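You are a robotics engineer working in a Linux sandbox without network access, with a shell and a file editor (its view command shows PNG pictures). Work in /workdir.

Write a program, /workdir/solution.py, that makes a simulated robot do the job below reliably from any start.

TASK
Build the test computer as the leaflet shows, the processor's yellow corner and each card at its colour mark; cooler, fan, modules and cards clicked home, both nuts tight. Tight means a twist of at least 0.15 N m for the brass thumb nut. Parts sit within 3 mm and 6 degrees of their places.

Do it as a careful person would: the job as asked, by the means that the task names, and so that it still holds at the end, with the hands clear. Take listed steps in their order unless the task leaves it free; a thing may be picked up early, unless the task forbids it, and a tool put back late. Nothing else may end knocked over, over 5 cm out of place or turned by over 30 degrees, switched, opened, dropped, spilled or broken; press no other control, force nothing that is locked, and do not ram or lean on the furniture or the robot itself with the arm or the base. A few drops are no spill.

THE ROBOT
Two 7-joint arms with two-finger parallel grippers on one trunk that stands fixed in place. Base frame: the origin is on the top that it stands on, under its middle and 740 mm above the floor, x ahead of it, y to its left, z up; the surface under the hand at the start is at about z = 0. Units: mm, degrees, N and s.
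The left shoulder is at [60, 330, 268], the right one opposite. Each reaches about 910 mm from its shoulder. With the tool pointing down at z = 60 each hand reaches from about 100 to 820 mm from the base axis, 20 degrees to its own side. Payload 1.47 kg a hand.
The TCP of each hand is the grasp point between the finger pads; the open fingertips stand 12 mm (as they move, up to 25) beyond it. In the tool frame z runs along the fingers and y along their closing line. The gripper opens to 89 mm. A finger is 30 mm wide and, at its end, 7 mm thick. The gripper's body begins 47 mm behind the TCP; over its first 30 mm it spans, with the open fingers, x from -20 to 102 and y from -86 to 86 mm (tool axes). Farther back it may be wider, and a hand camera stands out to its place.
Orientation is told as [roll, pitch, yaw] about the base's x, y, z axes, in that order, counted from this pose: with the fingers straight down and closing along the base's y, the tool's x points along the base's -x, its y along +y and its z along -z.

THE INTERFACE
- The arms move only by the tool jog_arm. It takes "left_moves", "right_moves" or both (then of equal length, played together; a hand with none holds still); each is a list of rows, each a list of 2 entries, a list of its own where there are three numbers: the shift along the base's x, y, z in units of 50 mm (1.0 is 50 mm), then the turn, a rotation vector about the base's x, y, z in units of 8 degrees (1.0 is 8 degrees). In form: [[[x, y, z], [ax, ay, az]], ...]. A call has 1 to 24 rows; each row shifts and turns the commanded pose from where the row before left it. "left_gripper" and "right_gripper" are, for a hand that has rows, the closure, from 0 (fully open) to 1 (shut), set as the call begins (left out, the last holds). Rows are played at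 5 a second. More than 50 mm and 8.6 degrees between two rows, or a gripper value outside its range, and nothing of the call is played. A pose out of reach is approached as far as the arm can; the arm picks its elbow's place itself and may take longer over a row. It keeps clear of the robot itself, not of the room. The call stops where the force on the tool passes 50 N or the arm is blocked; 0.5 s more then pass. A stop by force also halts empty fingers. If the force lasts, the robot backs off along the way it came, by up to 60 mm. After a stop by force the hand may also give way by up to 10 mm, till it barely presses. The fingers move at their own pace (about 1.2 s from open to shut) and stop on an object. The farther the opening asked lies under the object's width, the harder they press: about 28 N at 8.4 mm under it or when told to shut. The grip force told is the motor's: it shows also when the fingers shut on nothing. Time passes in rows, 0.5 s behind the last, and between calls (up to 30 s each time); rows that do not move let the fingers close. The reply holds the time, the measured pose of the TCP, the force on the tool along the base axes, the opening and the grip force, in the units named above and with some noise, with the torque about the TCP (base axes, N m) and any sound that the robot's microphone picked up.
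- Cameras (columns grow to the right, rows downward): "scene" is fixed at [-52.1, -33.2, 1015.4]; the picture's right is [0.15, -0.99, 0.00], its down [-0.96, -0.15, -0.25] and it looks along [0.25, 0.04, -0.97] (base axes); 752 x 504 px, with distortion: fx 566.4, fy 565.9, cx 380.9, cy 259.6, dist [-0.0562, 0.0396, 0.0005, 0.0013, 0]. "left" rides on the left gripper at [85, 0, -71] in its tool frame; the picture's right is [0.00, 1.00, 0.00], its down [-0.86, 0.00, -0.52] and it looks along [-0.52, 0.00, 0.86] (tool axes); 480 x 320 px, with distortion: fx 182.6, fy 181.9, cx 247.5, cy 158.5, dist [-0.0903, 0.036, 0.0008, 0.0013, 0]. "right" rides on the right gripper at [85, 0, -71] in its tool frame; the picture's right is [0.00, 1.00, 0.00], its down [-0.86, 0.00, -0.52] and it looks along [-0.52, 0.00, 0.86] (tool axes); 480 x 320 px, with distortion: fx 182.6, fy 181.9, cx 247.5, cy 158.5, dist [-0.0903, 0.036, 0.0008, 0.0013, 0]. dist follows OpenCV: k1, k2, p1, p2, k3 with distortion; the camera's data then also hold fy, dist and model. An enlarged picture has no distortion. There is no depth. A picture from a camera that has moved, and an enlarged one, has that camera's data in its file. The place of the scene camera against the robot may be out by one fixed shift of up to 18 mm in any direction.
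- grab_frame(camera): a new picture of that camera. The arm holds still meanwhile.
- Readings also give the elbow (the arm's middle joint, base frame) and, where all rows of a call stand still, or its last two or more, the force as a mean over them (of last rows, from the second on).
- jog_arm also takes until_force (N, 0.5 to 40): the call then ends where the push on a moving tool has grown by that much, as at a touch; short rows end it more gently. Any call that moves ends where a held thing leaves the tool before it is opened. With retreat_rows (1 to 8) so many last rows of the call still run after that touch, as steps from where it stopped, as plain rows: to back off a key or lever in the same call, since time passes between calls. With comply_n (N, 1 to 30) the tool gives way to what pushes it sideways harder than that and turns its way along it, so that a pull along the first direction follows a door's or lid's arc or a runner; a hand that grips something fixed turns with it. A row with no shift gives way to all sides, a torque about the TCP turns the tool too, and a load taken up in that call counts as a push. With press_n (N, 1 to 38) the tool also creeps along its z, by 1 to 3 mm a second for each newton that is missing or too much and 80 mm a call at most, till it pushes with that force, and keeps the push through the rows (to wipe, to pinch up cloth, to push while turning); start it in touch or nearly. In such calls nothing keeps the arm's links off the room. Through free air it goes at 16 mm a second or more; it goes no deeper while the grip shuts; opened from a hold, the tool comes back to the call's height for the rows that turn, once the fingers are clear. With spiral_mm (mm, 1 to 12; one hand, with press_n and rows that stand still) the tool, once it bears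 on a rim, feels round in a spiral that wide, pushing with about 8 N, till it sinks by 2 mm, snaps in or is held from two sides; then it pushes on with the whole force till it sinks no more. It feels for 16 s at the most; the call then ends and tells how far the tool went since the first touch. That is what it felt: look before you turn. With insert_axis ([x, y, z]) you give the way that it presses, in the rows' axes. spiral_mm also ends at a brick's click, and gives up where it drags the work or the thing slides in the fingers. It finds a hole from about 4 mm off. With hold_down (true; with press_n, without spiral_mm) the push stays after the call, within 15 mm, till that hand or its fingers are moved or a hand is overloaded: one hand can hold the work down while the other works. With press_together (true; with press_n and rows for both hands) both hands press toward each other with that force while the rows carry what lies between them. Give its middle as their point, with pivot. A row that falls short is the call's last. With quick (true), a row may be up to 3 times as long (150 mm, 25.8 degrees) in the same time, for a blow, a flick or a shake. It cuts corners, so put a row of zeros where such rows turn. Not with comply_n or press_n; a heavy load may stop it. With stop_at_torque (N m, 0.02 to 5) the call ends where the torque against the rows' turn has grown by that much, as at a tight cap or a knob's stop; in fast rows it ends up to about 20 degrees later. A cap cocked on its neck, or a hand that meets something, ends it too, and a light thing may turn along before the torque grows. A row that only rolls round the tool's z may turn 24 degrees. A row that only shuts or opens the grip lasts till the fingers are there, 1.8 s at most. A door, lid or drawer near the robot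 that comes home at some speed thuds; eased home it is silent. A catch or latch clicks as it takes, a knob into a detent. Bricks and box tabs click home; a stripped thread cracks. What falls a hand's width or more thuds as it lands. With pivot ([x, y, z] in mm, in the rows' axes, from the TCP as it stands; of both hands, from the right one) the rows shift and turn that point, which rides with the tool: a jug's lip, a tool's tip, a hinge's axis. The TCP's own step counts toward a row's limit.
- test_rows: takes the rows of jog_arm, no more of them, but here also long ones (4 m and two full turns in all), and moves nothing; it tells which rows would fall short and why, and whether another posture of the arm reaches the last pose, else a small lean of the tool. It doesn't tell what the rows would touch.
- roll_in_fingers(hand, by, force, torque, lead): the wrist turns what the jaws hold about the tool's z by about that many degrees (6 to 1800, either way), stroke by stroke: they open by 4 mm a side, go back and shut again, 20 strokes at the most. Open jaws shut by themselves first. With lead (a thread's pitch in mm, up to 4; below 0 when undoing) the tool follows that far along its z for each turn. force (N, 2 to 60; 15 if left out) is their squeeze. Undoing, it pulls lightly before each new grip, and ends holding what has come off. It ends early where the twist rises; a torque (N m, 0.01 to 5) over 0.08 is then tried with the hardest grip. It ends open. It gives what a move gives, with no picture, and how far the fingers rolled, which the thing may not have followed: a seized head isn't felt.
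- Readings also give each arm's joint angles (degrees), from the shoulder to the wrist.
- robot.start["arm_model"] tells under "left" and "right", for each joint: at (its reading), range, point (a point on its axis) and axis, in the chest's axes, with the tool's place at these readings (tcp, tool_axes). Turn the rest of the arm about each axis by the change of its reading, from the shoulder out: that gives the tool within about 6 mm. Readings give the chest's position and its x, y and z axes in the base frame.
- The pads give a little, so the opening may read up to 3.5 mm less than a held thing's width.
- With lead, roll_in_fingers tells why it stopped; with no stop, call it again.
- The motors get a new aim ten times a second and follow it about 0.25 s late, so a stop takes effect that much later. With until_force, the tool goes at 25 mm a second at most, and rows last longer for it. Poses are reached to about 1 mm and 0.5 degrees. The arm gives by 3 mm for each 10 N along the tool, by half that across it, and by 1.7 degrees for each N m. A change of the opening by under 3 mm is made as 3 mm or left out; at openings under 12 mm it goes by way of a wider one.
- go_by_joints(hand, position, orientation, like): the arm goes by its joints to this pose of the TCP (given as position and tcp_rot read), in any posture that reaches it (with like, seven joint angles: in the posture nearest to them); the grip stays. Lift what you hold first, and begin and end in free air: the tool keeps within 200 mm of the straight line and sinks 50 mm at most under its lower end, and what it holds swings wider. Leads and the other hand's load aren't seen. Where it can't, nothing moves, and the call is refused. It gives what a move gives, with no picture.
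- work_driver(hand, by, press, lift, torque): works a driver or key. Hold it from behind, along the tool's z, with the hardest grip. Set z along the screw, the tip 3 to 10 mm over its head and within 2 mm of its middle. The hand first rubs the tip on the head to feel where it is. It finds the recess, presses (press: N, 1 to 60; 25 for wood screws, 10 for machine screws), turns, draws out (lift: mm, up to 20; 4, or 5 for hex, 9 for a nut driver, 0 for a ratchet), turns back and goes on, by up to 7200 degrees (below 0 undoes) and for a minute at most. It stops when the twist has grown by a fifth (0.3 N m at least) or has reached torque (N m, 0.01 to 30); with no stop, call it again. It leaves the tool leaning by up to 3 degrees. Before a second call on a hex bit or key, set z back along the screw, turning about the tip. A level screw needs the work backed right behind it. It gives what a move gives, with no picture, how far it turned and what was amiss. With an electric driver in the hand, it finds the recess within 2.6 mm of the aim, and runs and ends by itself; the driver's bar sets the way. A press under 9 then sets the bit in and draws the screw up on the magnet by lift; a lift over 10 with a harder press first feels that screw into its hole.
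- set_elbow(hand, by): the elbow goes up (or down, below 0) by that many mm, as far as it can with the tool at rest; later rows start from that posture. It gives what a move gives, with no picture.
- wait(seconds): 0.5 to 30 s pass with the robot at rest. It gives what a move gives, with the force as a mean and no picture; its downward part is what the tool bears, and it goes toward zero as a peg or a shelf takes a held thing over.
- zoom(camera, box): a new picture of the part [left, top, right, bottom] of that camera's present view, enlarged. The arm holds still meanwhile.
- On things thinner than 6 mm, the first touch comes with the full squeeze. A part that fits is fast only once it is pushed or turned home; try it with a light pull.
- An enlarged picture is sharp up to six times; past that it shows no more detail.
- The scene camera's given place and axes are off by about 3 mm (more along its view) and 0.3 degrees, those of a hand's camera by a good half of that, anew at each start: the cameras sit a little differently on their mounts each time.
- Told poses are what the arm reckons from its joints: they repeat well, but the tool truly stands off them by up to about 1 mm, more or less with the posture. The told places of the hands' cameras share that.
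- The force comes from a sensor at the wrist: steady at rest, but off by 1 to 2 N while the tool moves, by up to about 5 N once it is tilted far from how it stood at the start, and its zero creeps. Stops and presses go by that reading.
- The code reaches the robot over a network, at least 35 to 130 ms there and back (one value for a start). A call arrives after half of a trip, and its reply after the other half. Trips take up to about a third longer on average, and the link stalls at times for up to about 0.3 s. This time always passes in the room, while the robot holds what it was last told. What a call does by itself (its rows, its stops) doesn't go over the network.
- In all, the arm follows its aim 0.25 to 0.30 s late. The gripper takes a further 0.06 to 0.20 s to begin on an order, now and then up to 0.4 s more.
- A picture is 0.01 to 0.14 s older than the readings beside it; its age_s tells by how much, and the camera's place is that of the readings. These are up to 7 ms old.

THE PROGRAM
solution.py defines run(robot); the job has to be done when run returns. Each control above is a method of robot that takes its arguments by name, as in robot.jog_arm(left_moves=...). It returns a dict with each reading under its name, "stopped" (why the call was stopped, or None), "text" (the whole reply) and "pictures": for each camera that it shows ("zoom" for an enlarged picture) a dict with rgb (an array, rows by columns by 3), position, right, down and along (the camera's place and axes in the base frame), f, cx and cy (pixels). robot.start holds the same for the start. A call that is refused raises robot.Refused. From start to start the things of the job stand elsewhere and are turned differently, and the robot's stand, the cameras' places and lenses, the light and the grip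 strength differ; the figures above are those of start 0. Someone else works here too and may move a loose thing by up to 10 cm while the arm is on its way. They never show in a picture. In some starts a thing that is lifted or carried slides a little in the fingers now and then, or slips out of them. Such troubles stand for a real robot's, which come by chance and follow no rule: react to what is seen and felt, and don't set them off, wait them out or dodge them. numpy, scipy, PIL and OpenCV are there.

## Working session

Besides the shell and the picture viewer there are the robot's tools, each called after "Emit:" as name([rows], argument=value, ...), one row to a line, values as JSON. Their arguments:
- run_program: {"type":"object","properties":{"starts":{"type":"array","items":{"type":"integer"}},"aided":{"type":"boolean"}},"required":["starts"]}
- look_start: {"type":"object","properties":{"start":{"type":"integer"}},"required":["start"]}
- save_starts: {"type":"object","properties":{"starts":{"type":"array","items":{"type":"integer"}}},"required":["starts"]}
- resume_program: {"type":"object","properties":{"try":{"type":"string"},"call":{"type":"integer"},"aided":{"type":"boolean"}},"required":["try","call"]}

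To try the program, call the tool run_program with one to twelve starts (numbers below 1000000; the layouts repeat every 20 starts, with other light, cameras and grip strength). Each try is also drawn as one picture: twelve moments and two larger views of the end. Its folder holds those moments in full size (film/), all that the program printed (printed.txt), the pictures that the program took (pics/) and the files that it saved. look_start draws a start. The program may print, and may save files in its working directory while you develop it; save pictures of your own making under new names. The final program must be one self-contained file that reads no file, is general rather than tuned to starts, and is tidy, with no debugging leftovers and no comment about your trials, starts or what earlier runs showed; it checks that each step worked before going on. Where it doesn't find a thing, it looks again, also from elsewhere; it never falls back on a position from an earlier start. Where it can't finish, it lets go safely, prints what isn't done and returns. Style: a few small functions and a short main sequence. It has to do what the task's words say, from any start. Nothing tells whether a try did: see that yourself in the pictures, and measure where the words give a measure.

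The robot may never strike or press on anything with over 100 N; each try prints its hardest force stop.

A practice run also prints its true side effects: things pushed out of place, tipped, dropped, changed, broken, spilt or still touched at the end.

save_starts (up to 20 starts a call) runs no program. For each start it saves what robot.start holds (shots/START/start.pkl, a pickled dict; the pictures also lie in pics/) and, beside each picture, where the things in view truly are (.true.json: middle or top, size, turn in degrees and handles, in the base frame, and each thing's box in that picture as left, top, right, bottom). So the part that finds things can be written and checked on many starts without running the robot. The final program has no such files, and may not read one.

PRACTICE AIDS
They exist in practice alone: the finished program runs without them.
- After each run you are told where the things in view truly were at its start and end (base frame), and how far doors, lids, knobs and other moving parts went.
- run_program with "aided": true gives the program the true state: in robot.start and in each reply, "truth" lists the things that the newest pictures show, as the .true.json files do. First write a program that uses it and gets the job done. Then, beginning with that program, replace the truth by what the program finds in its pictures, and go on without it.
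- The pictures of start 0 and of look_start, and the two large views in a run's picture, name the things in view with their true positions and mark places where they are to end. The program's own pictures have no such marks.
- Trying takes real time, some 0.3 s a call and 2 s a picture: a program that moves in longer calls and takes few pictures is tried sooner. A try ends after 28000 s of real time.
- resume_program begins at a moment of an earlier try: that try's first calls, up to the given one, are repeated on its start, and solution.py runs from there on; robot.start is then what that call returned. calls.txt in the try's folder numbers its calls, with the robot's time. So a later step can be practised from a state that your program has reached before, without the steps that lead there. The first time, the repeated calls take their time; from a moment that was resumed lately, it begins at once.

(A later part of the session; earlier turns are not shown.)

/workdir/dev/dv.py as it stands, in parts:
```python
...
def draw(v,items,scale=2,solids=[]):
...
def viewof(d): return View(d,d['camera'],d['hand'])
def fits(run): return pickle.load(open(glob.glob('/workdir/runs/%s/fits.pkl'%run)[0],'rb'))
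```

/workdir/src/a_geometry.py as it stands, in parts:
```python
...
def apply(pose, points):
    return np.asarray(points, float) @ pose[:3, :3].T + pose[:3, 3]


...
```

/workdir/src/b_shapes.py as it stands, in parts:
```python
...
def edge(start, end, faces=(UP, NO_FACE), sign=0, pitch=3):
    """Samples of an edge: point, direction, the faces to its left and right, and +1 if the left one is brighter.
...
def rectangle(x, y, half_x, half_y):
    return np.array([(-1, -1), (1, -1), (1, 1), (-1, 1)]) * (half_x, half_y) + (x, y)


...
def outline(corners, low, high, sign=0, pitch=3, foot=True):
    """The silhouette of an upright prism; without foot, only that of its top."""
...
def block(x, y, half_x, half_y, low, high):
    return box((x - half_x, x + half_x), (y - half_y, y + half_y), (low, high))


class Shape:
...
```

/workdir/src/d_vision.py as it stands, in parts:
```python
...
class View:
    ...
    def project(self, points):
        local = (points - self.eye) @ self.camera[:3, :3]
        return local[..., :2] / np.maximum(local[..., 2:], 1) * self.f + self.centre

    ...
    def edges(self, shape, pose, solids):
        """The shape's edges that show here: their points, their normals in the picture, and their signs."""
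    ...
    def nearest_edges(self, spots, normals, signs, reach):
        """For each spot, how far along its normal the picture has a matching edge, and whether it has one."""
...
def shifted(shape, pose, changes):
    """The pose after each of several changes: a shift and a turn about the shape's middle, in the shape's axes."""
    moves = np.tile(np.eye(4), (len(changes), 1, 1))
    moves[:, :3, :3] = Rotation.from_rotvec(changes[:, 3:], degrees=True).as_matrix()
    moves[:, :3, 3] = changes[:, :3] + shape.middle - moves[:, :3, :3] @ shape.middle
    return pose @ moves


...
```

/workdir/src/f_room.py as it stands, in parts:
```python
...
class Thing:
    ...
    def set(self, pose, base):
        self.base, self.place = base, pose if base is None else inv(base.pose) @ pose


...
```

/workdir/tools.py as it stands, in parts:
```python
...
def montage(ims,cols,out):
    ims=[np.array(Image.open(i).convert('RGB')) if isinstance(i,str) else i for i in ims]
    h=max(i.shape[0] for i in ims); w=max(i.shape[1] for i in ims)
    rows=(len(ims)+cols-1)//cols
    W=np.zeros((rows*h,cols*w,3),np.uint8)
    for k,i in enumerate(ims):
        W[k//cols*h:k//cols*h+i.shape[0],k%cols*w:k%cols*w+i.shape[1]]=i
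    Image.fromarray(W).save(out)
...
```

```bash
cd /workdir && cat src/h_skills.py dev/x2.py dev/log.py dev/truthroom.py dev/dv.py dev/show.py dev/build.py
```

```text
# ---------------------------------------------------------------- skills

def measure(room, thing, views, doubt, least=0.5):
    """Corrects the thing's pose from the views; tells whether it was there."""
    pose, share = fit(thing.shape, views, thing.pose, doubt, room.solids(thing))
    if share >= least:
        thing.set(pose, thing.base)
    return share >= least


def lower(arm, goal):
    arm.glide(goal, until_force=8)


def choose_grip(room, part):
    """The arm and the grip that leave most room both where the part is and where it goes."""
    best = -1e3, None, None
    for grip in sorted(part.kind.grips(), key=lambda grip: round(tilt_of(grip @ DOWN))):
        for arm in room.arms:
            cost = 0.5 * tilt_of(grip @ DOWN) + 0.02 * abs(part.pose[1, 3] - arm.chain.points[0, 1])
            if 30 - cost > best[0]:
                score = min(approach(room, arm, part, part.pose, grip)[0], 30) - cost
                if score > best[0]:
                    score = min(score, best_seat(room, arm, part, grip)[0] - cost)
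                    best = max(best, (score, arm, grip), key=lambda choice: choice[0])
    return best[1:]


def best_seat(room, arm, part, grip):
    return max(((*approach(room, arm, part, seat, grip), k) for k, seat in enumerate(room.seats(part))),
               key=lambda choice: choice[0])


def pick(room, part):
    arm, grip = choose_grip(room, part)
    room.other(arm).park()
    width, shape = part.kind.width, part.shape
    hover = above(part.pose @ grip, part, part.pose)
    arm.travel(approach(room, arm, part, part.pose, grip)[1], hover)
    arm.grip(width + 10)
    arm.glide(hover @ frame((0, 35 * (width < 5), 0)))
    views = [arm.look(apply(part.pose, shape.middle), shape.radius + 20)]
    if not measure(room, part, views, (3, 3, 0.7, 0.5, 0.5, 3)):
        raise Trouble(f'the {part.name} is not where it was')
    arm.glide(above(part.pose @ grip, part, part.pose))
    lower(arm, raised(part.pose @ grip, shape.skin[:, 2].max() - part.kind.tips + 12))
    views.append(arm.look(apply(part.pose, shape.middle), shape.radius + 5))
    if not measure(room, part, views[width > 5:], (1.5, 1.5, 1, 0.5, 0.5, 1.5)):
        raise Trouble(f'the {part.name} is not where it was')
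    arm.glide(raised(part.pose @ grip, shape.skin[:, 2].max() - part.kind.tips + 4))
    lower(arm, part.pose @ grip)
    arm.grip(0)
    if abs(arm.gap - width) > 1.2:
        raise Trouble(f'the fingers missed the {part.name}')
    offset = (inv(arm.pose) @ part.pose @ grip)[:3, 3] * (1, 0, 1)
    part.base, part.place = arm, frame(offset) @ inv(grip)
    arm.glide(raised(arm.aim, 15), 4)
    arm.glide(above(arm.aim, part, part.pose))
    return arm


def put(room, arm, part):
    kind = part.kind
    _, posture, turn = best_seat(room, arm, part, inv(part.place))

    def seated():
        return room.seats(part)[turn] @ inv(part.place)

    arm.travel(posture, above(seated(), part, room.seats(part)[turn]))
    for span, doubt, height in ((130, 3, kind.entry + 14), (75, 1, kind.entry + 3)):
        view = arm.look(room.seats(part)[turn][:3, 3], span)
        if kind.width > 5:
            measure(room, part, [view], (1.5, 0.3, 1.5, 0.3, 1.5, 0.3))
        if not measure(room, room.chassis, [view], (doubt, doubt, 0.7, 0.15, 0.15, doubt / 2)):
            raise Trouble('the chassis is not where it was')
        arm.glide(frame((0, 0, arm.aim[2, 3] - seated()[2, 3])) @ seated())
        lower(arm, raised(seated(), height))
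    arm.jog(raised(seated(), -2), 2, until_force=4)
    print('touch at', arm.pose[2, 3] - seated()[2, 3])
    if kind.clicks:
        for force in (10, 20, 30, 38):
            click = arm.press(force)
            print('press', force, click, arm.pose[2, 3] - seated()[2, 3])
            if click:
                break
    if kind.shape is NUT:
        arm.call('roll_in_fingers', hand=arm.side, by=1800, force=15, torque=0.25, lead=1)
        arm.call('roll_in_fingers', hand=arm.side, by=1800, force=15, torque=0.25, lead=1)
        arm.aim = arm.pose
    arm.grip(kind.width + 8)
    part.set(room.seats(part)[turn], room.chassis)
    arm.glide(raised(arm.aim, 45), 8)
    arm.glide(raised(arm.aim, max(CEILING + 42 - arm.aim[2, 3], 0)) @ frame((0, 35 * (kind.width < 5), 0)))
    view = arm.look(apply(part.pose, part.shape.middle), part.shape.radius + 40)
    measure(room, room.chassis, [view], (1, 1, 0.7, 0.15, 0.15, 0.5))
    measure(room, part, [view], (1.5, 1.5, 2, 1, 1, 1))
def run(robot):
    robot=Log(robot)
    try:
        room=Room(robot); tr={}
        for arm in room.arms: print(arm.calibrate(), arm.mount[:3,3]-arm.told_mount[:3,3])
        set_from_truth(room,robot.start['truth'])
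        for arm in room.arms: arm.park()
        for part in room.parts:
            print('==',part.name)
            arm=pick(room,part); put(room,arm,part)
        for arm in room.arms: arm.park()
    except Exception: _tb.print_exc()
    _save(); print(' '*3000+'.')
import pickle as _pk, time as _tm, traceback as _tb
np.set_printoptions(precision=2,suppress=True,linewidth=170)
_STD=('clock','left_','right_','chest','head pan','left joints allow','right joints allow')
class Log:
    def __init__(s,robot): s._r=robot; s.start=robot.start; s.Refused=robot.Refused; s.n=0; s.truth=robot.start.get('truth')
    def __getattr__(s,name):
        def call(**k):
            try: r=getattr(s._r,name)(**k)
            except s._r.Refused as e: print('  REFUSED',name,e); raise
            s.n+=1; _G['n']=s.n
            if r.get('truth'): s.truth=r['truth']
            side=k.get('hand') or ('left' if 'left_moves' in k else 'right' if 'right_moves' in k else None)
            if side:
                extra=[l for l in r['text'].split('\n') if l and not l.startswith(_STD)]
                o={a:b for a,b in k.items() if not a.endswith('_moves') and a not in('hand','position','orientation','like','insert_axis')}
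                o={a.split('_')[-1]:(round(b,2) if isinstance(b,float) else b) for a,b in o.items()}
                print('  #%d %.0fs %s %s %s p%s r%s F%s g%.1f/%.0f q%s %s'%(s.n,r['clock'],name[:3],side[0],o or '',r[side+'_position'],r[side+'_tcp_rot'],r[side+'_contact_force'],r[side+'_finger_gap'],r[side+'_grasp_force'],[round(x) for x in r[side+'_joint angles']] if name[0]!='j' else '',' | '.join(extra)[:400]))
            return r
        return call
_G={'n':0,'fits':[]}
_measure=measure
def measure(room,thing,views,doubt,*a,**k):
    P=thing.pose.copy(); t=_tm.time(); sol=room.solids(thing); ok=_measure(room,thing,views,doubt,*a,**k); D=inv(P)@thing.pose
    print('  measure#%d'%len(_G['fits']),thing.name,ok,'share %.2f'%_G['share'],np.r_[D[:3,3],turn_between(np.eye(4),D)],'%.1fs'%(_tm.time()-t))
    _G['fits'].append(dict(name=thing.name,n=_G['n'],held=isinstance(thing.base,Arm),prior=P,pose=_G['pose'],doubt=doubt,solids=sol,views=[_keep(v) for v in views]))
    return ok
def _keep(v):
    if not hasattr(v,'_d'): v._d=dict(rgb=v.rgb.astype(np.uint8),f=v.f,cx=v.centre[0],cy=v.centre[1],camera=v.camera,hand=v.hand)
    return v._d
_fit=fit
def fit(*a,**k):
    r=_fit(*a,**k); _G['pose'],_G['share']=r[:2]; return r
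def _save(): _pk.dump(_G['fits'],open('fits.pkl','wb'))
def set_from_truth(room,truth):
    by={}
    for t in truth: by.setdefault(t['name'],[]).append(t)
    def flat(t,z=0,turn=0): return upright(*t['centre'][:2],z,t['yaw']+turn)
    room.chassis.place=flat(by['test computer chassis'][0]); room.holders[0].place=flat(by['chip holder'][0]); room.holders[1].place=flat(by['card holder'][0])
    for p,n,k,dz in ((room.parts[1],'processor cooler',0,14),(room.parts[2],'cooler fan',0,6),(room.parts[10],'brass thumb nut',0,7.5),(room.parts[11],'brass thumb nut',1,7.5)):
        t=by[n][k]; P=flat(t,t['centre'][2]-dz); p.tilt=t['tilt']
        if np.abs(P[:3,3]-p.pose[:3,3]).max()>4 or n[0]=='b': p.set(P,None)
    far=max(apply(t.pose,t.shape.skin)[:,0].max() for t in room.things); room.put_leaflet(max(far+10,417))
import sys,glob,pickle,time,json
sys.path[:0]=['/workdir']
exec(''.join(open(p).read() for p in sorted(glob.glob('/workdir/src/[a-z]_*.py'))))
from tools import montage
np.set_printoptions(precision=2,suppress=True,linewidth=170)
def camof(p):
    C=frame(p['position']); C[:3,:3]=np.c_[p['right'],p['down'],p['along']]; return C
def delta(A,B):
    D=inv(A)@B; return np.r_[D[:3,3],turn_between(np.eye(4),D)]
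def draw(v,items,scale=2,solids=[]):
    im=cv2.resize(v.rgb.astype(np.uint8),None,fx=scale,fy=scale,interpolation=cv2.INTER_CUBIC)
    for shape,pose in items:
        P,n,s=v.edges(shape,pose,solids)
        if not len(P): continue
        u=v.project(apply(pose,P)); m,f=v.nearest_edges(u,n,s,1.5)
        for a,mm,ff in zip(u,m,f):
            cv2.circle(im,tuple(np.round((a+.5)*scale-.5).astype(int).tolist()),1,(0,255,0) if ff and abs(mm)<.5 else (255,255,0) if ff and abs(mm)<1 else (255,0,255),-1)
    return im
SH={'chassis':CHASSIS,'processor':PROCESSOR,'cooler':COOLER,'fan':FAN,'regulator':REGULATOR,'memory':MEMORY,'card':CARD,'clamp':BAR,'nut':NUT,'chip holder':CHIP_HOLDER,'card holder':CARD_HOLDER}
def shape_of(n): return SH[n] if n in SH else next(SH[k] for k in n.split() if k in SH)
def viewof(d): return View(d,d['camera'],d['hand'])
def fits(run): return pickle.load(open(glob.glob('/workdir/runs/%s/fits.pkl'%run)[0],'rb'))
from dv import *
F=fits(sys.argv[1]); ims=[]; args=sys.argv[2:]; refit='refit' in args; scale=2 if 'big' in args else 1
for k in [int(a) for a in args if a.lstrip('-').isdigit()]:
    f=F[k]; V=[viewof(d) for d in f['views']]; sh=shape_of(f['name']); pose=f['pose']
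    if refit: pose,q=fit(sh,V,f['prior'],f['doubt'],f['solids'])[:2]; print(k,f['name'],q,delta(f['prior'],pose))
    for v in V:
        im=draw(v,[(sh,pose)],scale,f['solids']); cv2.putText(im,'%d %s'%(k,f['name']),(3,14),0,.5,(255,255,0),1); ims.append(im)
montage(ims,min(len(ims),3 if scale==1 else 2),'v/a.png')
import sys,glob
parts=sorted(glob.glob('/workdir/src/[a-z]_*.py'))
text=''.join(open(p).read() for p in parts)
for extra in sys.argv[1:]: text+='\n\n'+open(extra).read()
open('/workdir/solution.py','w').write(text)
print(len(text.splitlines()),'lines')
```

```bash
cd /workdir/dev && cd .. && PYTHONPATH=dev python3 dev/show.py 013_start3 0 1 2 4 7 && cut -c1-260 runs/013_start3/printed.txt | grep -v '^ *\.$' | head -90
```

```text
Traceback (most recent call last):
  File "/workdir/dev/show.py", line 1, in <module>
    from dv import *
  File "/workdir/dev/dv.py", line 3, in <module>
    exec(''.join(open(p).read() for p in sorted(glob.glob('/workdir/src/[a-z]_*.py'))))
    ~~~~^^^^^^^^^^^^^^^^^^^^^^^^^^^^^^^^^^^^^^^^^^^^^^^^^^^^^^^^^^^^^^^^^^^^^^^^^^^^^^^
  File "<string>", line 5, in <module>
ModuleNotFoundError: No module named 'cv2'
```

```bash
cd /workdir && echo $PYTHONPATH; python3 dev/show.py 013_start3 0 1 2 4 7 && cut -c1-260 runs/013_start3/printed.txt | grep -v '^ *\.$' | head -90
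```

```text
True [-0.14 -0.43 -0.16]
True [0.32 0.02 1.33]
  #5 3s go_ r  p[410.7, -374.3, 408.2] r[2.5, 0.2, -94.4] F[0.3, 0.0, 0.0] g88.9/0 q[36, -29, -30, 111, -14, 93, -78] 
  #6 5s go_ r  p[345.3, -350.2, 499.9] r[0.1, 0.0, 180.0] F[0.4, 0.1, -0.2] g88.9/0 q[-4, -26, 0, 96, 0, 111, -4] 
  #7 7s go_ l  p[442.9, 238.3, 395.1] r[-0.1, -0.3, 90.0] F[-0.2, 0.0, 0.0] g88.9/0 q[15, -15, -1, 105, -1, 90, -76] 
  #8 9s go_ l  p[344.5, 350.3, 500.6] r[0.1, 0.3, -179.8] F[-0.2, 0.1, 0.2] g88.9/0 q[-4, -27, 0, 96, 0, 110, -4] 
== processor
  #9 11s go_ r  p[363.0, -208.3, 354.4] r[-3.2, -1.5, 144.8] F[0.0, 0.0, -0.1] g88.9/0 q[-14, -34, 24, 124, 16, 87, 40] 
  #10 13s go_ r  p[332.6, -198.2, 166.5] r[0.2, 0.1, 93.1] F[0.2, -0.1, 0.1] g88.9/0 q[-23, -41, 46, 153, 32, 63, 86] 
  #11 15s jog r {'gripper': 0.38} p[332.6, -198.1, 166.5] r[0.1, 0.1, 93.2] F[0.2, 0.2, 0.2] g54.9/0 q 
  #12 17s jog r  p[332.6, -198.1, 166.5] r[0.1, 0.1, 93.2] F[0.4, 0.1, 0.1] g54.9/0 q 
  measure#0 processor True share 0.78 [-0.77  0.81 -1.36  0.07 -0.63 -0.88] 0.2s
  #14 18s jog r  p[333.6, -198.1, 166.4] r[0.1, 0.6, 92.1] F[0.2, 0.2, 0.1] g54.9/0 q 
  #15 23s jog r {'force': 8} p[333.6, -197.7, 58.5] r[0.1, 0.6, 92.2] F[0.3, 0.1, 0.2] g54.9/0 q 
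  measure#1 processor True share 0.78 [-2.13  0.45 -1.53 -0.06 -0.34  0.29] 0.2s
  #17 25s jog r  p[333.7, -194.9, 49.1] r[0.1, 1.1, 92.6] F[0.2, 0.0, 0.1] g54.9/0 q 
  #18 26s jog r {'force': 8} p[334.0, -194.9, 40.7] r[0.1, 1.1, 92.6] F[0.2, 0.0, 0.3] g54.9/0 q 
  #19 29s jog r {'gripper': 1.0} p[334.0, -194.9, 40.8] r[0.1, 1.1, 92.6] F[0.4, -0.1, 0.6] g44.7/27 q 
  #20 31s jog r  p[333.7, -195.1, 55.8] r[0.1, 1.1, 92.6] F[0.2, -0.2, -0.4] g44.7/27 q 
  #21 32s jog r  p[334.1, -195.4, 167.1] r[0.1, 1.1, 92.6] F[0.4, 0.1, -0.5] g44.7/28 q 
  #22 35s go_ r  p[294.1, -84.2, 166.3] r[1.4, -0.6, -145.9] F[-0.3, -0.1, -0.2] g44.7/27 q[-6, -32, 51, 146, 27, 59, -10] 
  #23 38s go_ r  p[206.3, 16.3, 167.0] r[0.0, -0.1, -23.9] F[0.1, 0.0, -0.1] g44.7/28 q[9, -24, 56, 141, 24, 56, -108] 
  measure#2 processor True share 0.72 [ 0.89  0.3   1.66  0.06 -0.46 -0.06] 0.2s
  measure#3 chassis True share 0.83 [ 0.99 -1.24 -0.03 -0.06 -0.01  0.39] 0.3s
  #25 39s jog r  p[205.9, 17.4, 166.7] r[0.3, -0.6, -23.5] F[0.1, 0.1, 0.1] g44.7/27 q 
  #26 44s jog r {'force': 8} p[206.8, 17.1, 63.4] r[0.2, -0.6, -23.6] F[0.2, 0.4, 0.1] g44.7/28 q 
  measure#4 processor True share 0.74 [ 0.29  0.01  0.43  0.1  -0.2  -0.14] 0.2s
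  measure#5 chassis True share 0.90 [ 0.22  0.42 -0.   -0.01  0.13 -0.11] 0.2s
  #28 46s jog r  p[206.9, 17.2, 63.4] r[0.3, -0.6, -23.6] F[0.3, 0.2, -0.1] g44.7/27 q 
  #29 48s jog r {'force': 8} p[206.0, 16.7, 51.8] r[0.3, -0.6, -23.6] F[0.2, -0.1, 0.0] g44.7/27 q 
  #30 49s jog r {'force': 4} p[206.4, 17.7, 50.7] r[0.3, -0.6, -23.6] F[0.0, 0.0, 0.1] g44.7/28 q stopped in row 3 (right hand): the force on the tool changed by as much as was asked; the commanded pose now lies on the row's line, as far along as the tool got
touch at 5.23761778919895
  #31 50s jog r {'gripper': 0.4} p[206.5, 17.7, 50.7] r[0.3, -0.6, -23.6] F[0.2, 0.0, 0.2] g52.8/0 q 
  #32 53s jog r  p[206.1, 17.4, 95.9] r[0.0, -0.9, -23.6] F[0.0, 0.3, 0.1] g52.8/0 q 
  #33 54s jog r  p[205.7, 17.3, 169.8] r[0.0, -0.8, -23.6] F[0.4, 0.2, -0.1] g52.8/0 q 
  measure#6 chassis True share 0.95 [-0.26 -0.42  0.13 -0.05  0.01  0.06] 0.2s
  measure#7 processor True share 0.75 [ 0.03 -0.11  0.4   0.32 -1.27 -0.58] 0.2s
== cooler
  #35 58s go_ r  p[329.2, -72.2, 198.7] r[-0.4, 2.5, -145.2] F[0.3, -0.1, 0.0] g52.8/0 q[14, -21, 28, 141, 12, 56, -1] 
  #36 61s go_ r  p[405.7, -209.2, 184.6] r[-0.2, 0.0, 92.9] F[0.0, 0.0, 0.0] g52.8/0 q[18, -17, 1, 142, 0, 55, 106] 
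  #37 62s jog r {'gripper': 0.3} p[405.8, -209.5, 184.6] r[-0.2, 0.0, 92.9] F[0.1, 0.0, 0.1] g61.6/0 q 
  #38 64s jog r  p[405.8, -209.5, 184.6] r[-0.2, 0.0, 92.9] F[0.3, 0.0, -0.1] g61.6/0 q 
  measure#8 cooler True share 0.66 [ 0.64  0.74 -0.07 -0.02 -0.17 -0.56] 0.2s
  #40 65s jog r  p[405.8, -210.8, 184.4] r[-0.2, 0.0, 92.4] F[0.3, 0.2, 0.0] g61.6/0 q 
  #41 70s jog r {'force': 8} p[406.2, -210.4, 93.2] r[0.0, 0.0, 92.4] F[0.2, -0.1, 0.2] g61.6/0 q 
  measure#9 cooler True share 0.74 [ 0.17 -0.17  0.04 -0.12 -0.01  0.17] 0.3s
  #43 71s jog r  p[406.2, -210.5, 84.7] r[0.0, 0.0, 92.4] F[0.1, 0.1, -0.1] g61.6/0 q 
  #44 74s jog r {'force': 8} p[405.9, -210.7, 53.2] r[0.0, 0.0, 92.4] F[-0.3, 0.2, 0.1] g61.6/0 q 
  #45 77s jog r {'gripper': 1.0} p[405.9, -210.7, 53.4] r[0.0, -0.1, 92.4] F[-0.2, 0.1, 0.4] g52.0/27 q 
  #46 78s jog r  p[405.8, -210.8, 68.8] r[0.1, 0.0, 92.4] F[0.3, 0.1, -1.3] g52.0/27 q 
  #47 80s jog r  p[406.0, -210.6, 184.6] r[0.0, 0.0, 92.4] F[0.4, 0.1, -0.9] g52.0/27 q 
  #48 83s go_ r  p[330.6, -75.6, 184.5] r[0.0, 0.1, -145.8] F[0.1, -0.1, -1.1] g52.0/28 q[40, -16, 3, 141, 1, 55, 8] 
  #49 86s go_ r  p[204.4, 17.7, 184.6] r[0.3, -0.3, -23.7] F[0.2, 0.5, -1.1] g52.0/27 q[66, -15, 2, 140, 0, 55, -89] 
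  measure#10 cooler True share 0.67 [ 0.21  0.1   0.24 -0.03 -0.24 -0.01] 0.2s
  measure#11 chassis True share 0.73 [-0.05  0.15  0.21 -0.01  0.    0.1 ] 0.2s
  #51 87s jog r  p[204.5, 17.6, 184.3] r[0.2, -0.2, -23.8] F[0.1, 0.3, -0.8] g52.0/27 q 
  #52 92s jog r {'force': 8} p[205.0, 17.2, 83.7] r[0.2, -0.3, -23.8] F[0.3, 0.1, -0.9] g52.0/27 q 
  measure#12 cooler True share 0.56 [-0.05 -0.    0.16 -0.    0.32 -0.04] 0.2s
  measure#13 chassis True share 0.95 [ 0.38  0.29 -0.36  0.01 -0.03 -0.18] 0.2s
  #54 94s jog r  p[205.0, 17.3, 83.8] r[0.2, -0.2, -23.8] F[0.2, 0.3, -0.7] g52.0/27 q 
  #55 95s jog r {'force': 8} p[204.9, 17.2, 72.3] r[0.2, -0.3, -23.8] F[0.5, 0.2, -0.6] g52.0/27 q 
  #56 97s jog r {'force': 4} p[204.9, 17.5, 62.0] r[0.2, -0.2, -23.8] F[0.4, 0.0, 0.2] g52.0/27 q stopped in row 8 (right hand): the force on the tool changed by as much as was asked; the commanded pose now lies on the row's line, as far along as the tool got
touch at 1.5770790407683393
  #57 100s jog r {'n': 10} p[204.9, 17.8, 61.8] r[0.0, -0.1, -23.7] F[-1.5, -4.6, 10.4] g52.0/27 q 
press 10 False 1.3770790407683364
  #58 102s jog r {'n': 20} p[204.9, 17.9, 61.7] r[-0.1, -0.1, -23.7] F[-3.0, -7.7, 18.2] g52.0/27 q 
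press 20 False 1.277079040768342
  #59 104s jog r {'n': 30} p[204.6, 17.6, 54.8] r[-0.1, -0.2, -23.7] F[-4.3, -11.2, 25.9] g52.0/28 q heard: snap
press 30 False -5.622920959231664
  #60 106s jog r {'n': 38} p[204.7, 17.7, 53.3] r[-0.6, -0.1, -23.7] F[-5.6, -14.0, 35.5] g52.0/28 q 
press 38 False -7.122920959231664
  #61 108s jog r {'gripper': 0.33} p[204.7, 17.6, 53.3] r[-0.7, -0.1, -23.7] F[0.1, 0.3, 0.1] g59.5/0 q 
  #62 110s jog r  p[204.6, 17.5, 84.1] r[0.2, -0.1, -23.7] F[0.3, 0.3, 0.1] g59.5/0 q 
Traceback (most recent call last):
  File "solution.py", line 894, in run
    arm=pick(room,part); put(room,arm,part)
                         ~~~^^^^^^^^^^^^^^^
  File "solution.py", line 832, in put
    arm.glide(raised(arm.aim, 45), 8)
    ~~~~~~~~~^^^^^^^^^^^^^^^^^^^^^^^^
  File "solution.py", line 531, in glide
    raise Trouble(f'the {self.side} hand was held up')
<run_path>.Trouble: the right hand was held up
                                                                                                                                                                                                                                                                    
```

View /workdir/v/a.png

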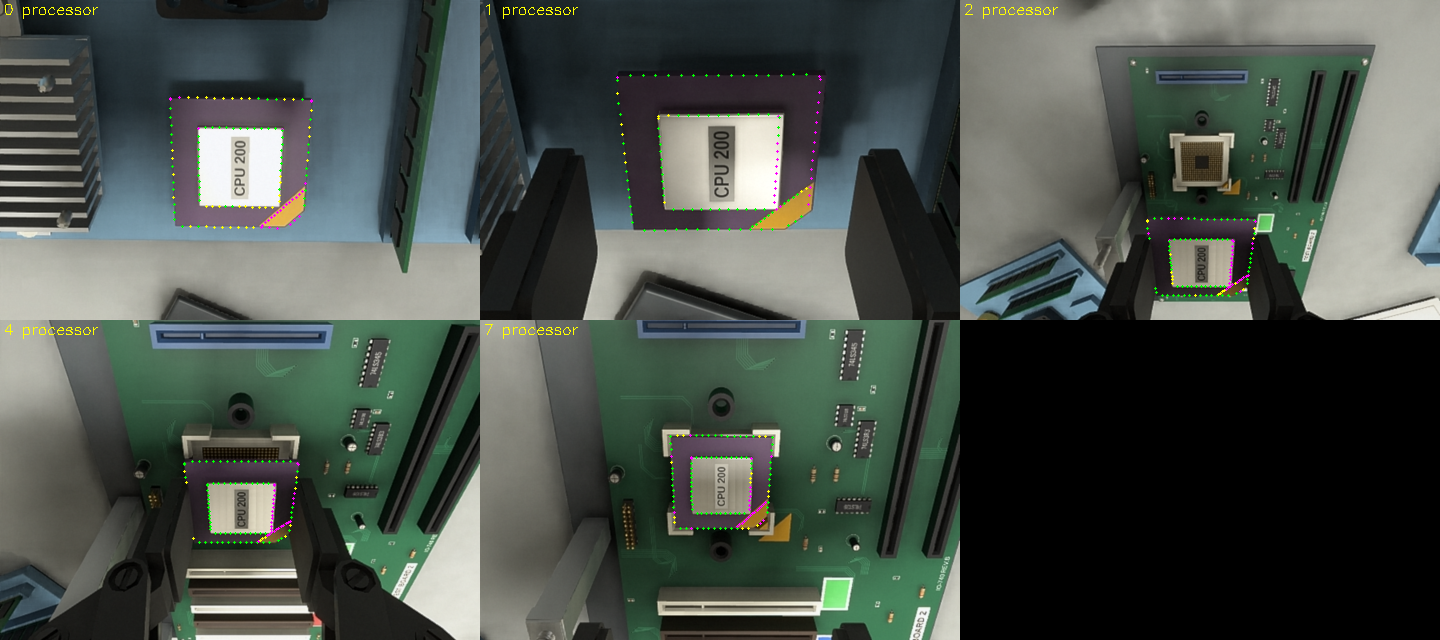

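```bash
cd /workdir && cat dev/meas.py | head -80; cat tools.py | head -60; grep -n "processor\"" -A6 shots/3/pics/*scene.true.json | head -30; ls runs/013_start3 runs/013_start3/pics | head -40
```

```text
import sys; sys.path[:0]=['/workdir','/workdir/dev']
from tools import *; from kin import *
from scipy.optimize import least_squares
from scipy.ndimage import gaussian_filter1d
np.set_printoptions(precision=2,suppress=True,linewidth=170)
def poly(pts,step=3,closed=True,skip=()):
    pts=np.array(pts,float); P=[];D=[]
    for i in range(len(pts)-(0 if closed else 1)):
        if i in skip: continue
        a,b=pts[i],pts[(i+1)%len(pts)]; n=step[i%len(step)]
        for t in (np.arange(n)+1)/(n+1): P.append(a+(b-a)*t); D.append((b-a)/np.linalg.norm(b-a))
    return np.array(P),np.array(D)
def rect(p,n=(4,4),skip=()):
    x,y,a,b,z=p; return poly([[x-a,y-b,z],[x+a,y-b,z],[x+a,y+b,z],[x-a,y+b,z]],n,skip=skip)
def circ(p,n=12):
    x,y,r,z=p; t=np.arange(n)*2*np.pi/n
    return np.c_[x+r*np.cos(t),y+r*np.sin(t),z+0*t],np.c_[-np.sin(t),np.cos(t),0*t]
def find(c,P,D,mm,pol):
    uv=project(c,P); t=project(c,P+0.1*D)-uv; t/=np.linalg.norm(t,axis=1)[:,None]; n=np.c_[t[:,1],-t[:,0]]
    z=(P-c['position'])@c['along']; px=np.maximum(mm*c['f']/np.abs(z),1.5); w=int(min(px.max(),30))+3
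    s=np.arange(-w,w+.1,.5); g=uv[:,None,None]+s[None,:,None,None]*n[:,None,None]+np.array([-2,-1,0,1,2.])[None,None,:,None]*t[:,None,None]
    g=g.astype(np.float32).reshape(len(P),-1,2)
    if 'fl' not in c: c['fl']=c['rgb'].astype(np.float32)
    pr=cv2.remap(c['fl'],g[...,0],g[...,1],cv2.INTER_LINEAR).reshape(len(P),len(s),5,3).mean(2)
    d=gaussian_filter1d(pr,1.5,axis=1,order=1)*2
    m=np.where(pol[:,None]==0,np.linalg.norm(d,axis=2)/1.7,d.mean(2)*pol[:,None])
    sc=m*np.exp(-0.5*(s/px[:,None])**2)*(np.abs(s)<=px[:,None]+.5); sc[:,1:-1]*=(m[:,1:-1]>=m[:,2:])&(m[:,1:-1]>=m[:,:-2])
    k=np.clip(sc.argmax(1),1,len(s)-2); i=np.arange(len(P)); a,b,e=m[i,k-1],m[i,k],m[i,k+1]
    off=s[k]+0.25*(a-e)/np.minimum(a-2*b+e,-1e-6)
    h,ww=c['rgb'].shape[:2]
    ok=(z>20)&(sc[i,k]>3)&(uv[:,0]>5)&(uv[:,0]<ww-5)&(uv[:,1]>5)&(uv[:,1]<h-5)
    return uv+off[:,None]*n,n,ok
def moved(c,h):
    C=T(c['position'],np.c_[c['right'],c['down'],c['along']])@T(h[:3],rot(h[3:])); d=dict(c)
    d['position']=C[:3,3]; d['right'],d['down'],d['along']=C[:3,:3].T; return d
def refine(S,M,F,cams=True,searches=(3,2,1.2,0.8,0.6),sil=True,verbose=True):
    """F: name -> [fn, params, polarity(+1 brighter inside), sigmas]"""
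    names=list(F); x0=np.concatenate([F[k][1] for k in names]).astype(float); cut=np.cumsum([0]+[len(F[k][1]) for k in names])
    sig=np.concatenate([F[k][3] if len(F[k])>3 else [5.]*len(F[k][1]) for k in names])
    vs=sorted({c['v'] for c in S}); nx=len(x0); x=np.r_[x0,np.zeros(12+6*len(vs) if cams else 0)]
    def geo(x):
        g=[F[k][0](x[cut[i]:cut[i+1]]) for i,k in enumerate(names)]
        return ap(M,np.concatenate([a for a,b in g])),np.concatenate([b for a,b in g])@M[:3,:3].T,np.concatenate([[i]*len(a) for i,(a,b) in enumerate(g)])
    def cs(x):
        if not cams: return S
        y=x[nx:].reshape(-1,6); return [moved(c,y[int(c['side']=='left')]+y[2+vs.index(c['v'])]) for c in S]
    for c in S: c['fl']=c['rgb'].astype(np.float32)
    for mm in searches:
        P,D,ids=geo(x); pol=np.array([F[names[i]][2] for i in ids]); obs=[]
        for c in cs(x):
            u,n,ok=find(c,P,D,mm,pol)
            inward=np.cross([0,0,1],D); back=((c['position']-P)*inward).sum(1)>0
            ok&=back|np.array([not names[i].endswith('^') for i in ids])
            obs.append((u[ok],n[ok],ok))
        def res(x,raw=False):
            P=geo(x)[0]; r=np.concatenate([((project(c,P[ok])-u)*n).sum(1) for c,(u,n,ok) in zip(cs(x),obs)])
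            if raw: return r
            r=r/0.5; r=r/(1+(r/(1+2*mm))**2)**0.45*0.5
            return np.r_[r,(x[:nx]-x0)/sig,x[nx:]/np.r_[np.tile([2,2,2,.3,.3,.3],2),np.tile([.2,.2,.2,.05,.05,.05],len(vs))] if cams else []]
        x=least_squares(res,x,max_nfev=6).x
    r=res(x,True); oid=np.concatenate([ids[ok] for u,n,ok in obs])
    for i,k in enumerate(names):
        F[k][1]=x[cut[i]:cut[i+1]]
        if verbose: print(k,F[k][1],'n',(oid==i).sum(),'med %.2f'%np.median(np.abs(r[oid==i])))
    if cams and verbose: print(x[nx:].reshape(-1,6))
    return cs(x)
def overlay(c,M,F,scale=2):
    im=cv2.resize(c['rgb'],None,fx=scale,fy=scale,interpolation=cv2.INTER_CUBIC)
    for k in F:
        P,D=F[k][0](F[k][1])
        for u in project(c,ap(M,P)): 
            if np.abs(u).max()<1e4: cv2.circle(im,tuple(np.round((u+.5)*scale-.5).astype(int).tolist()),1,(255,0,255),-1)
    return im
import numpy as np, cv2, json, pickle, glob
from PIL import Image
def load(png):
    c=json.load(open(png[:-4]+'.json'))
    c={k:(np.array(v,float) if isinstance(v,list) else v) for k,v in c.items()}
    c['rgb']=np.array(Image.open(png).convert('RGB'))
    return c
def project(c,P):
    P=np.asarray(P,float)-c['position']
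    z=P@c['along']; x=P@c['right']/z; y=P@c['down']/z
    if c.get('dist') is not None:
        k1,k2,p1,p2,k3=c['dist']; r=x*x+y*y; g=1+k1*r+k2*r*r+k3*r**3
        x,y=x*g+2*p1*x*y+p2*(r+2*x*x), y*g+p1*(r+2*y*y)+2*p2*x*y
    return np.stack([c['f']*x+c['cx'],c.get('fy',c['f'])*y+c['cy']],-1)
def ray(c,uv):
    uv=np.asarray(uv,float)
    x=(uv[...,0]-c['cx'])/c['f']; y=(uv[...,1]-c['cy'])/c.get('fy',c['f'])
    if c.get('dist') is not None:
        k1,k2,p1,p2,k3=c['dist']; x0,y0=x,y
        for _ in range(10):
            r=x*x+y*y; g=1+k1*r+k2*r*r+k3*r**3
            x,y=(x0-2*p1*x*y-p2*(r+2*x*x))/g,(y0-p1*(r+2*y*y)-2*p2*x*y)/g
    d=x[...,None]*c['right']+y[...,None]*c['down']+c['along']
    return d/np.linalg.norm(d,axis=-1,keepdims=True)
def plane_view(c,origin,ex,ey,xr,yr,res):
    xs=np.arange(xr[0],xr[1],res); ys=np.arange(yr[1],yr[0],-res)
    P=np.asarray(origin,float)+xs[None,:,None]*np.asarray(ex,float)+ys[:,None,None]*np.asarray(ey,float)
    uv=project(c,P).astype(np.float32)
    return cv2.remap(c['rgb'],uv[...,0],uv[...,1],cv2.INTER_CUBIC)
def montage(ims,cols,out):
    ims=[np.array(Image.open(i).convert('RGB')) if isinstance(i,str) else i for i in ims]
    h=max(i.shape[0] for i in ims); w=max(i.shape[1] for i in ims)
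    rows=(len(ims)+cols-1)//cols
    W=np.zeros((rows*h,cols*w,3),np.uint8)
    for k,i in enumerate(ims):
        W[k//cols*h:k//cols*h+i.shape[0],k%cols*w:k%cols*w+i.shape[1]]=i
    Image.fromarray(W).save(out)
def mosaic(S,M,origin,ex,ey,xr,yr,res,out=None,grid=10,view=None):
    """Best-resolution mosaic of a plane given in the frame M, with ticks."""
    xs=np.arange(xr[0],xr[1],res); ys=np.arange(yr[1],yr[0],-res)
    P=np.asarray(origin,float)+xs[None,:,None]*np.asarray(ex,float)+ys[:,None,None]*np.asarray(ey,float)
    P=P@M[:3,:3].T+M[:3,3]; n=M[:3,:3]@np.cross(ex,ey)
    best=np.full(P.shape[:2],-9.); im=np.zeros(P.shape[:2]+(3,),np.uint8)
    for c in S:
        if view is not None and c['v'] not in view: continue
        uv=project(c,P).astype(np.float32); d=c['position']-P; L=np.linalg.norm(d,axis=-1)
        sc=np.abs(d@n)/L+c['f']*1e-4
        h,w=c['rgb'].shape[:2]
        ok=(uv[...,0]>1)&(uv[...,0]<w-2)&(uv[...,1]>1)&(uv[...,1]<h-2)&(sc>best)&(d@c['along']<0)
        if ok.any(): im[ok]=cv2.remap(c['rgb'],uv[...,0],uv[...,1],cv2.INTER_CUBIC)[ok]; best[ok]=sc[ok]
    if grid:
        for x in np.arange(np.ceil(xr[0]/grid)*grid,xr[1],grid):
            u=int(round((x-xr[0])/res))
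            if u>=im.shape[1]: continue
            if (x/grid)%2==0: cv2.putText(im,'%g'%x,(u+2,12),0,0.4,(255,255,0),1)
            for y in np.arange(np.ceil(yr[0]/grid)*grid,yr[1],grid):
                v=int(round((yr[1]-y)/res)); cv2.drawMarker(im,(u,v),(255,0,255),cv2.MARKER_CROSS,3,1)
        for y in np.arange(np.ceil(yr[0]/grid)*grid,yr[1],grid):
            if (y/grid)%2==0: cv2.putText(im,'%g'%y,(1,int(round((yr[1]-y)/res))-2),0,0.4,(255,255,0),1)
    if out: Image.fromarray(im).save(out)
1:{"time_s": 0.0, "things": [{"name": "test computer chassis", "centre": [267.0, 17.0, 59.0], "size": [284.0, 210.0, 118.0], "yaw": 156.0, "tilt": 0, "foot_top_z": [0.0, 118.0], "box": [311, 201, 464, 351]}, {"name": "processor", "centre": [333.0, -198.0, 22.0], "size": [45.0, 45.0, 5.0], "yaw": -87.0, "tilt": 0, "foot_top_z": [20.0, 25.0], "box": [481, 237, 504, 257]}, {"name": "clamp bar", "centre": [325.0, 250.0, 23.0], "size": [162.0, 14.0, 8.0], "yaw": -22.0, "tilt": 0, "foot_top_z": [19.0, 27.0], "box": [261, 205, 307, 267]}, {"name": "processor cooler", "centre": [406.0, -210.0, 35.0], "size": [82.0, 52.0, 46.0], "yaw": -87.0, "tilt": 0, "foot_top_z": [12.0, 58.0], "box": [478, 201, 516, 229]}, {"name": "cooler fan", "centre": [336.0, -270.0, 20.0], "size": [50.0, 50.0, 12.0], "yaw": -87.0, "tilt": 0, "foot_top_z": [14.0, 26.0], "box": [512, 237, 540, 260]}, {"name": "regulator module", "centre": [407.0, -320.0, 33.0], "size": [10.0, 66.0, 42.0], "yaw": -87.0, "tilt": 4, "foot_top_z": [11.0, 54.0], "box": [543, 201, 556, 235]}, {"name": "memory module", "centre": [279.0, -226.0, 28.0], "size": [108.0, 4.0, 31.0], "yaw": -87.0, "tilt": 2, "foot_top_z": [12.0, 43.0], "box": [481, 265, 536, 273]}, {"name": "memory module", "centre": [247.0, -227.0, 28.0], "size": [108.0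, 4.0, 31.0], "yaw": -87.0, "tilt": 2, "foot_top_z": [12.0, 43.0], "box": [481, 280, 538, 287]}, {"name": "video card", "centre": [375.0, 377.0, 52.0], "size": [18.0, 133.0, 77.0], "yaw": -112.0, "tilt": 4, "foot_top_z": [13.0, 91.0], "box": [203, 170, 249, 233]}, {"name": "sound card", "centre": [359.0, 335.0, 52.0], "size": [18.0, 133.0, 77.0], "yaw": -112.0, "tilt": 4, "foot_top_z": [13.0, 91.0], "box": [221, 177, 266, 241]}, {"name": "modem card", "centre": [342.0, 293.0, 52.0], "size": [18.0, 133.0, 77.0], "yaw": -112.0, "tilt": 4, "foot_top_z": [13.0, 91.0], "box": [239, 185, 283, 250]}, {"name": "brass thumb nut", "centre": [363.0, -362.0, 10.0], "size": [24.0, 24.0, 15.0], "yaw": -175.0, "tilt": 51, "foot_top_z": [-5.0, 26.0], "box": [561, 237, 571, 249]}, {"name": "brass thumb nut", "centre": [296.0, -333.0, 18.0], "size": [24.0, 24.0, 15.0], "yaw": -97.0, "tilt": 0, "foot_top_z": [10.0, 25.0], "box": [551, 262, 564, 274]}, {"name": "computer leaflet", "centre": [610.0, 14.0, 133.0], "size": [420.0, 193.0, 265.0], "yaw": -88.0, "tilt": 0, "foot_top_z": [0.0, 265.0], "box": [302, 33, 515, 182]}, {"name": "chip holder", "centre": [346.0, -258.0, 14.0], "size": [190.0, 220.0, 28.0], "yaw": -87.0, "tilt": 0, "foot_top_z": [0.0, 28.0], "box": [471, 199, 570, 297]}, {"name": "card holder", "centre": [353.0, 314.0, 14.0], "size": [190.0, 200.0, 28.0], "yaw": -112.0, "tilt": 0, "foot_top_z": [0.0, 28.0], "box": [200, 173, 319, 280]}]}
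runs/013_start3:
calls.txt
film
film.png
fits.pkl
pics
printed.txt
solution.py

runs/013_start3/pics:
000_left.json
000_left.png
000_right.json
000_right.png
000_scene.json
000_scene.png
001_zoom.json
001_zoom.png
002_zoom.json
002_zoom.png
003_zoom.json
003_zoom.png
004_zoom.json
004_zoom.png
016_zoom.json
016_zoom.png
020_zoom.json
020_zoom.png
030_zoom.json
030_zoom.png
034_zoom.json
034_zoom.png
042_zoom.json
042_zoom.png
049_zoom.json
049_zoom.png
053_zoom.json
053_zoom.png
063_zoom.json
063_zoom.png
```

```bash
cd /workdir && cat > dev/dims.py <<'E'
from dv import *
from scipy.optimize import least_squares
def dims(make,p0,sig,groups,reaches=(6,4,3,2,1.5,1.5)):
    """groups: [views, pose, doubt, solids]; make(p)->Shape with the same number of samples"""
    p0=np.array(p0,float); n=len(p0); x=np.r_[p0,np.zeros(6*len(groups))]; sh0=make(p0)
    def pts(p):  # linearised edge samples
        return E0+(dE@(p-pl))
    for reach in reaches:
        pl=x[:n].copy(); sh=make(pl); E0=sh.edges[:,:3]
        dE=np.stack([(make(pl+1e-4*e).edges[:,:3]-E0)/1e-4 for e in np.eye(n)],-1)
        obs=[]
        for g,(V,P,d,sol) in enumerate(groups):
            pose=shifted(sh0,P,x[n+6*g:n+6*g+6][None])[0]
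            for v in V:
                q,nn,s=v.edges(sh,pose,sol)
                if not len(q): continue
                idx=np.array([np.abs(E0-a).sum(1).argmin() for a in q]); u=v.project(apply(pose,q)); m,f=v.nearest_edges(u,nn,s,reach)
                obs.append((g,v,idx[f],(u+nn*m[:,None])[f],nn[f],len(q)))
        def res(x,raw=False):
            E=pts(x[:n]); poses=[shifted(sh0,G[1],x[n+6*g:n+6*g+6][None])[0] for g,G in enumerate(groups)]
            r=[((v.project(apply(poses[g],E[i]))-u)*nn).sum(1) for g,v,i,u,nn,c in obs]
            if raw: return r
            r=np.concatenate(r); r=r/(1+(r/(0.3*reach))**2)**0.4
            return np.r_[r,(x[:n]-p0)/sig,x[n:]/np.concatenate([G[2] for G in groups])]
        x=least_squares(res,x,max_nfev=8).x
    print('p',x[:n]); print(x[n:].reshape(-1,6)); print(['%.2f/%.2f'%(np.median(np.abs(r)),(np.abs(r)<1).sum()/o[5]) for r,o in zip(res(x,True),obs)])
    sh=make(x[:n]); return sh,[shifted(sh0,G[1],x[n+6*g:n+6*g+6][None])[0] for g,G in enumerate(groups)]
def group(F,*ks,pose='prior',doubt=None):
    f=F[ks[0]]; V=[]; seen=set()
    for k in ks:
        for d in F[k]['views']:
            if id(d) not in seen: seen.add(id(d)); V.append(viewof(d))
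    return [V,f[pose] if isinstance(pose,str) else pose,np.array(doubt if doubt is not None else f['doubt'],float),f['solids']]
def showg(sh,poses,groups,scale=1,cols=3):
    montage([draw(v,[(sh,P)],scale,G[3]) for P,G in zip(poses,groups) for v in G[0]],cols,'v/a.png')
E
cat > dev/d1.py <<'E'
from dims import *
F=fits('013_start3')
def make(p):
    h,l,t,lt,c,y=p
    return Shape([block(0,0,h,h,0,t),block(0,0,l,l,t,lt)],
    [outline(np.array([(-h,-h+c),(-h+c,-h),(h,-h),(h,h),(-h,h)]),0,t),outline(rectangle(0,0,l,l),t,lt,1,2.5),edge((-h+y,-h,t),(-h,-h+y,t),sign=1,pitch=1.5)])
G=[group(F,0,1,doubt=(1,1,.05,.1,.1,1)),group(F,7,doubt=(1,1,.1,.1,.1,1)),group(F,4,doubt=(2,1,3,.3,1,1))]
sh,P=dims(make,[22.5,14,2.8,4.6,6,15],[.01,2,1,1,2,2],G); showg(sh,P,G,2,2)
E
python3 dev/d1.py
```

```text
p [22.5  13.65  2.49  4.68  6.88 16.12]
[[-0.01  0.67  0.   -0.02 -0.01 -0.55]
 [-0.17 -0.15  0.   -0.   -0.01 -0.56]
 [ 0.53 -0.36  0.88  0.01 -0.22  0.22]]
['0.37/0.65', '0.23/0.76', '0.29/0.86', '0.34/0.85']
```

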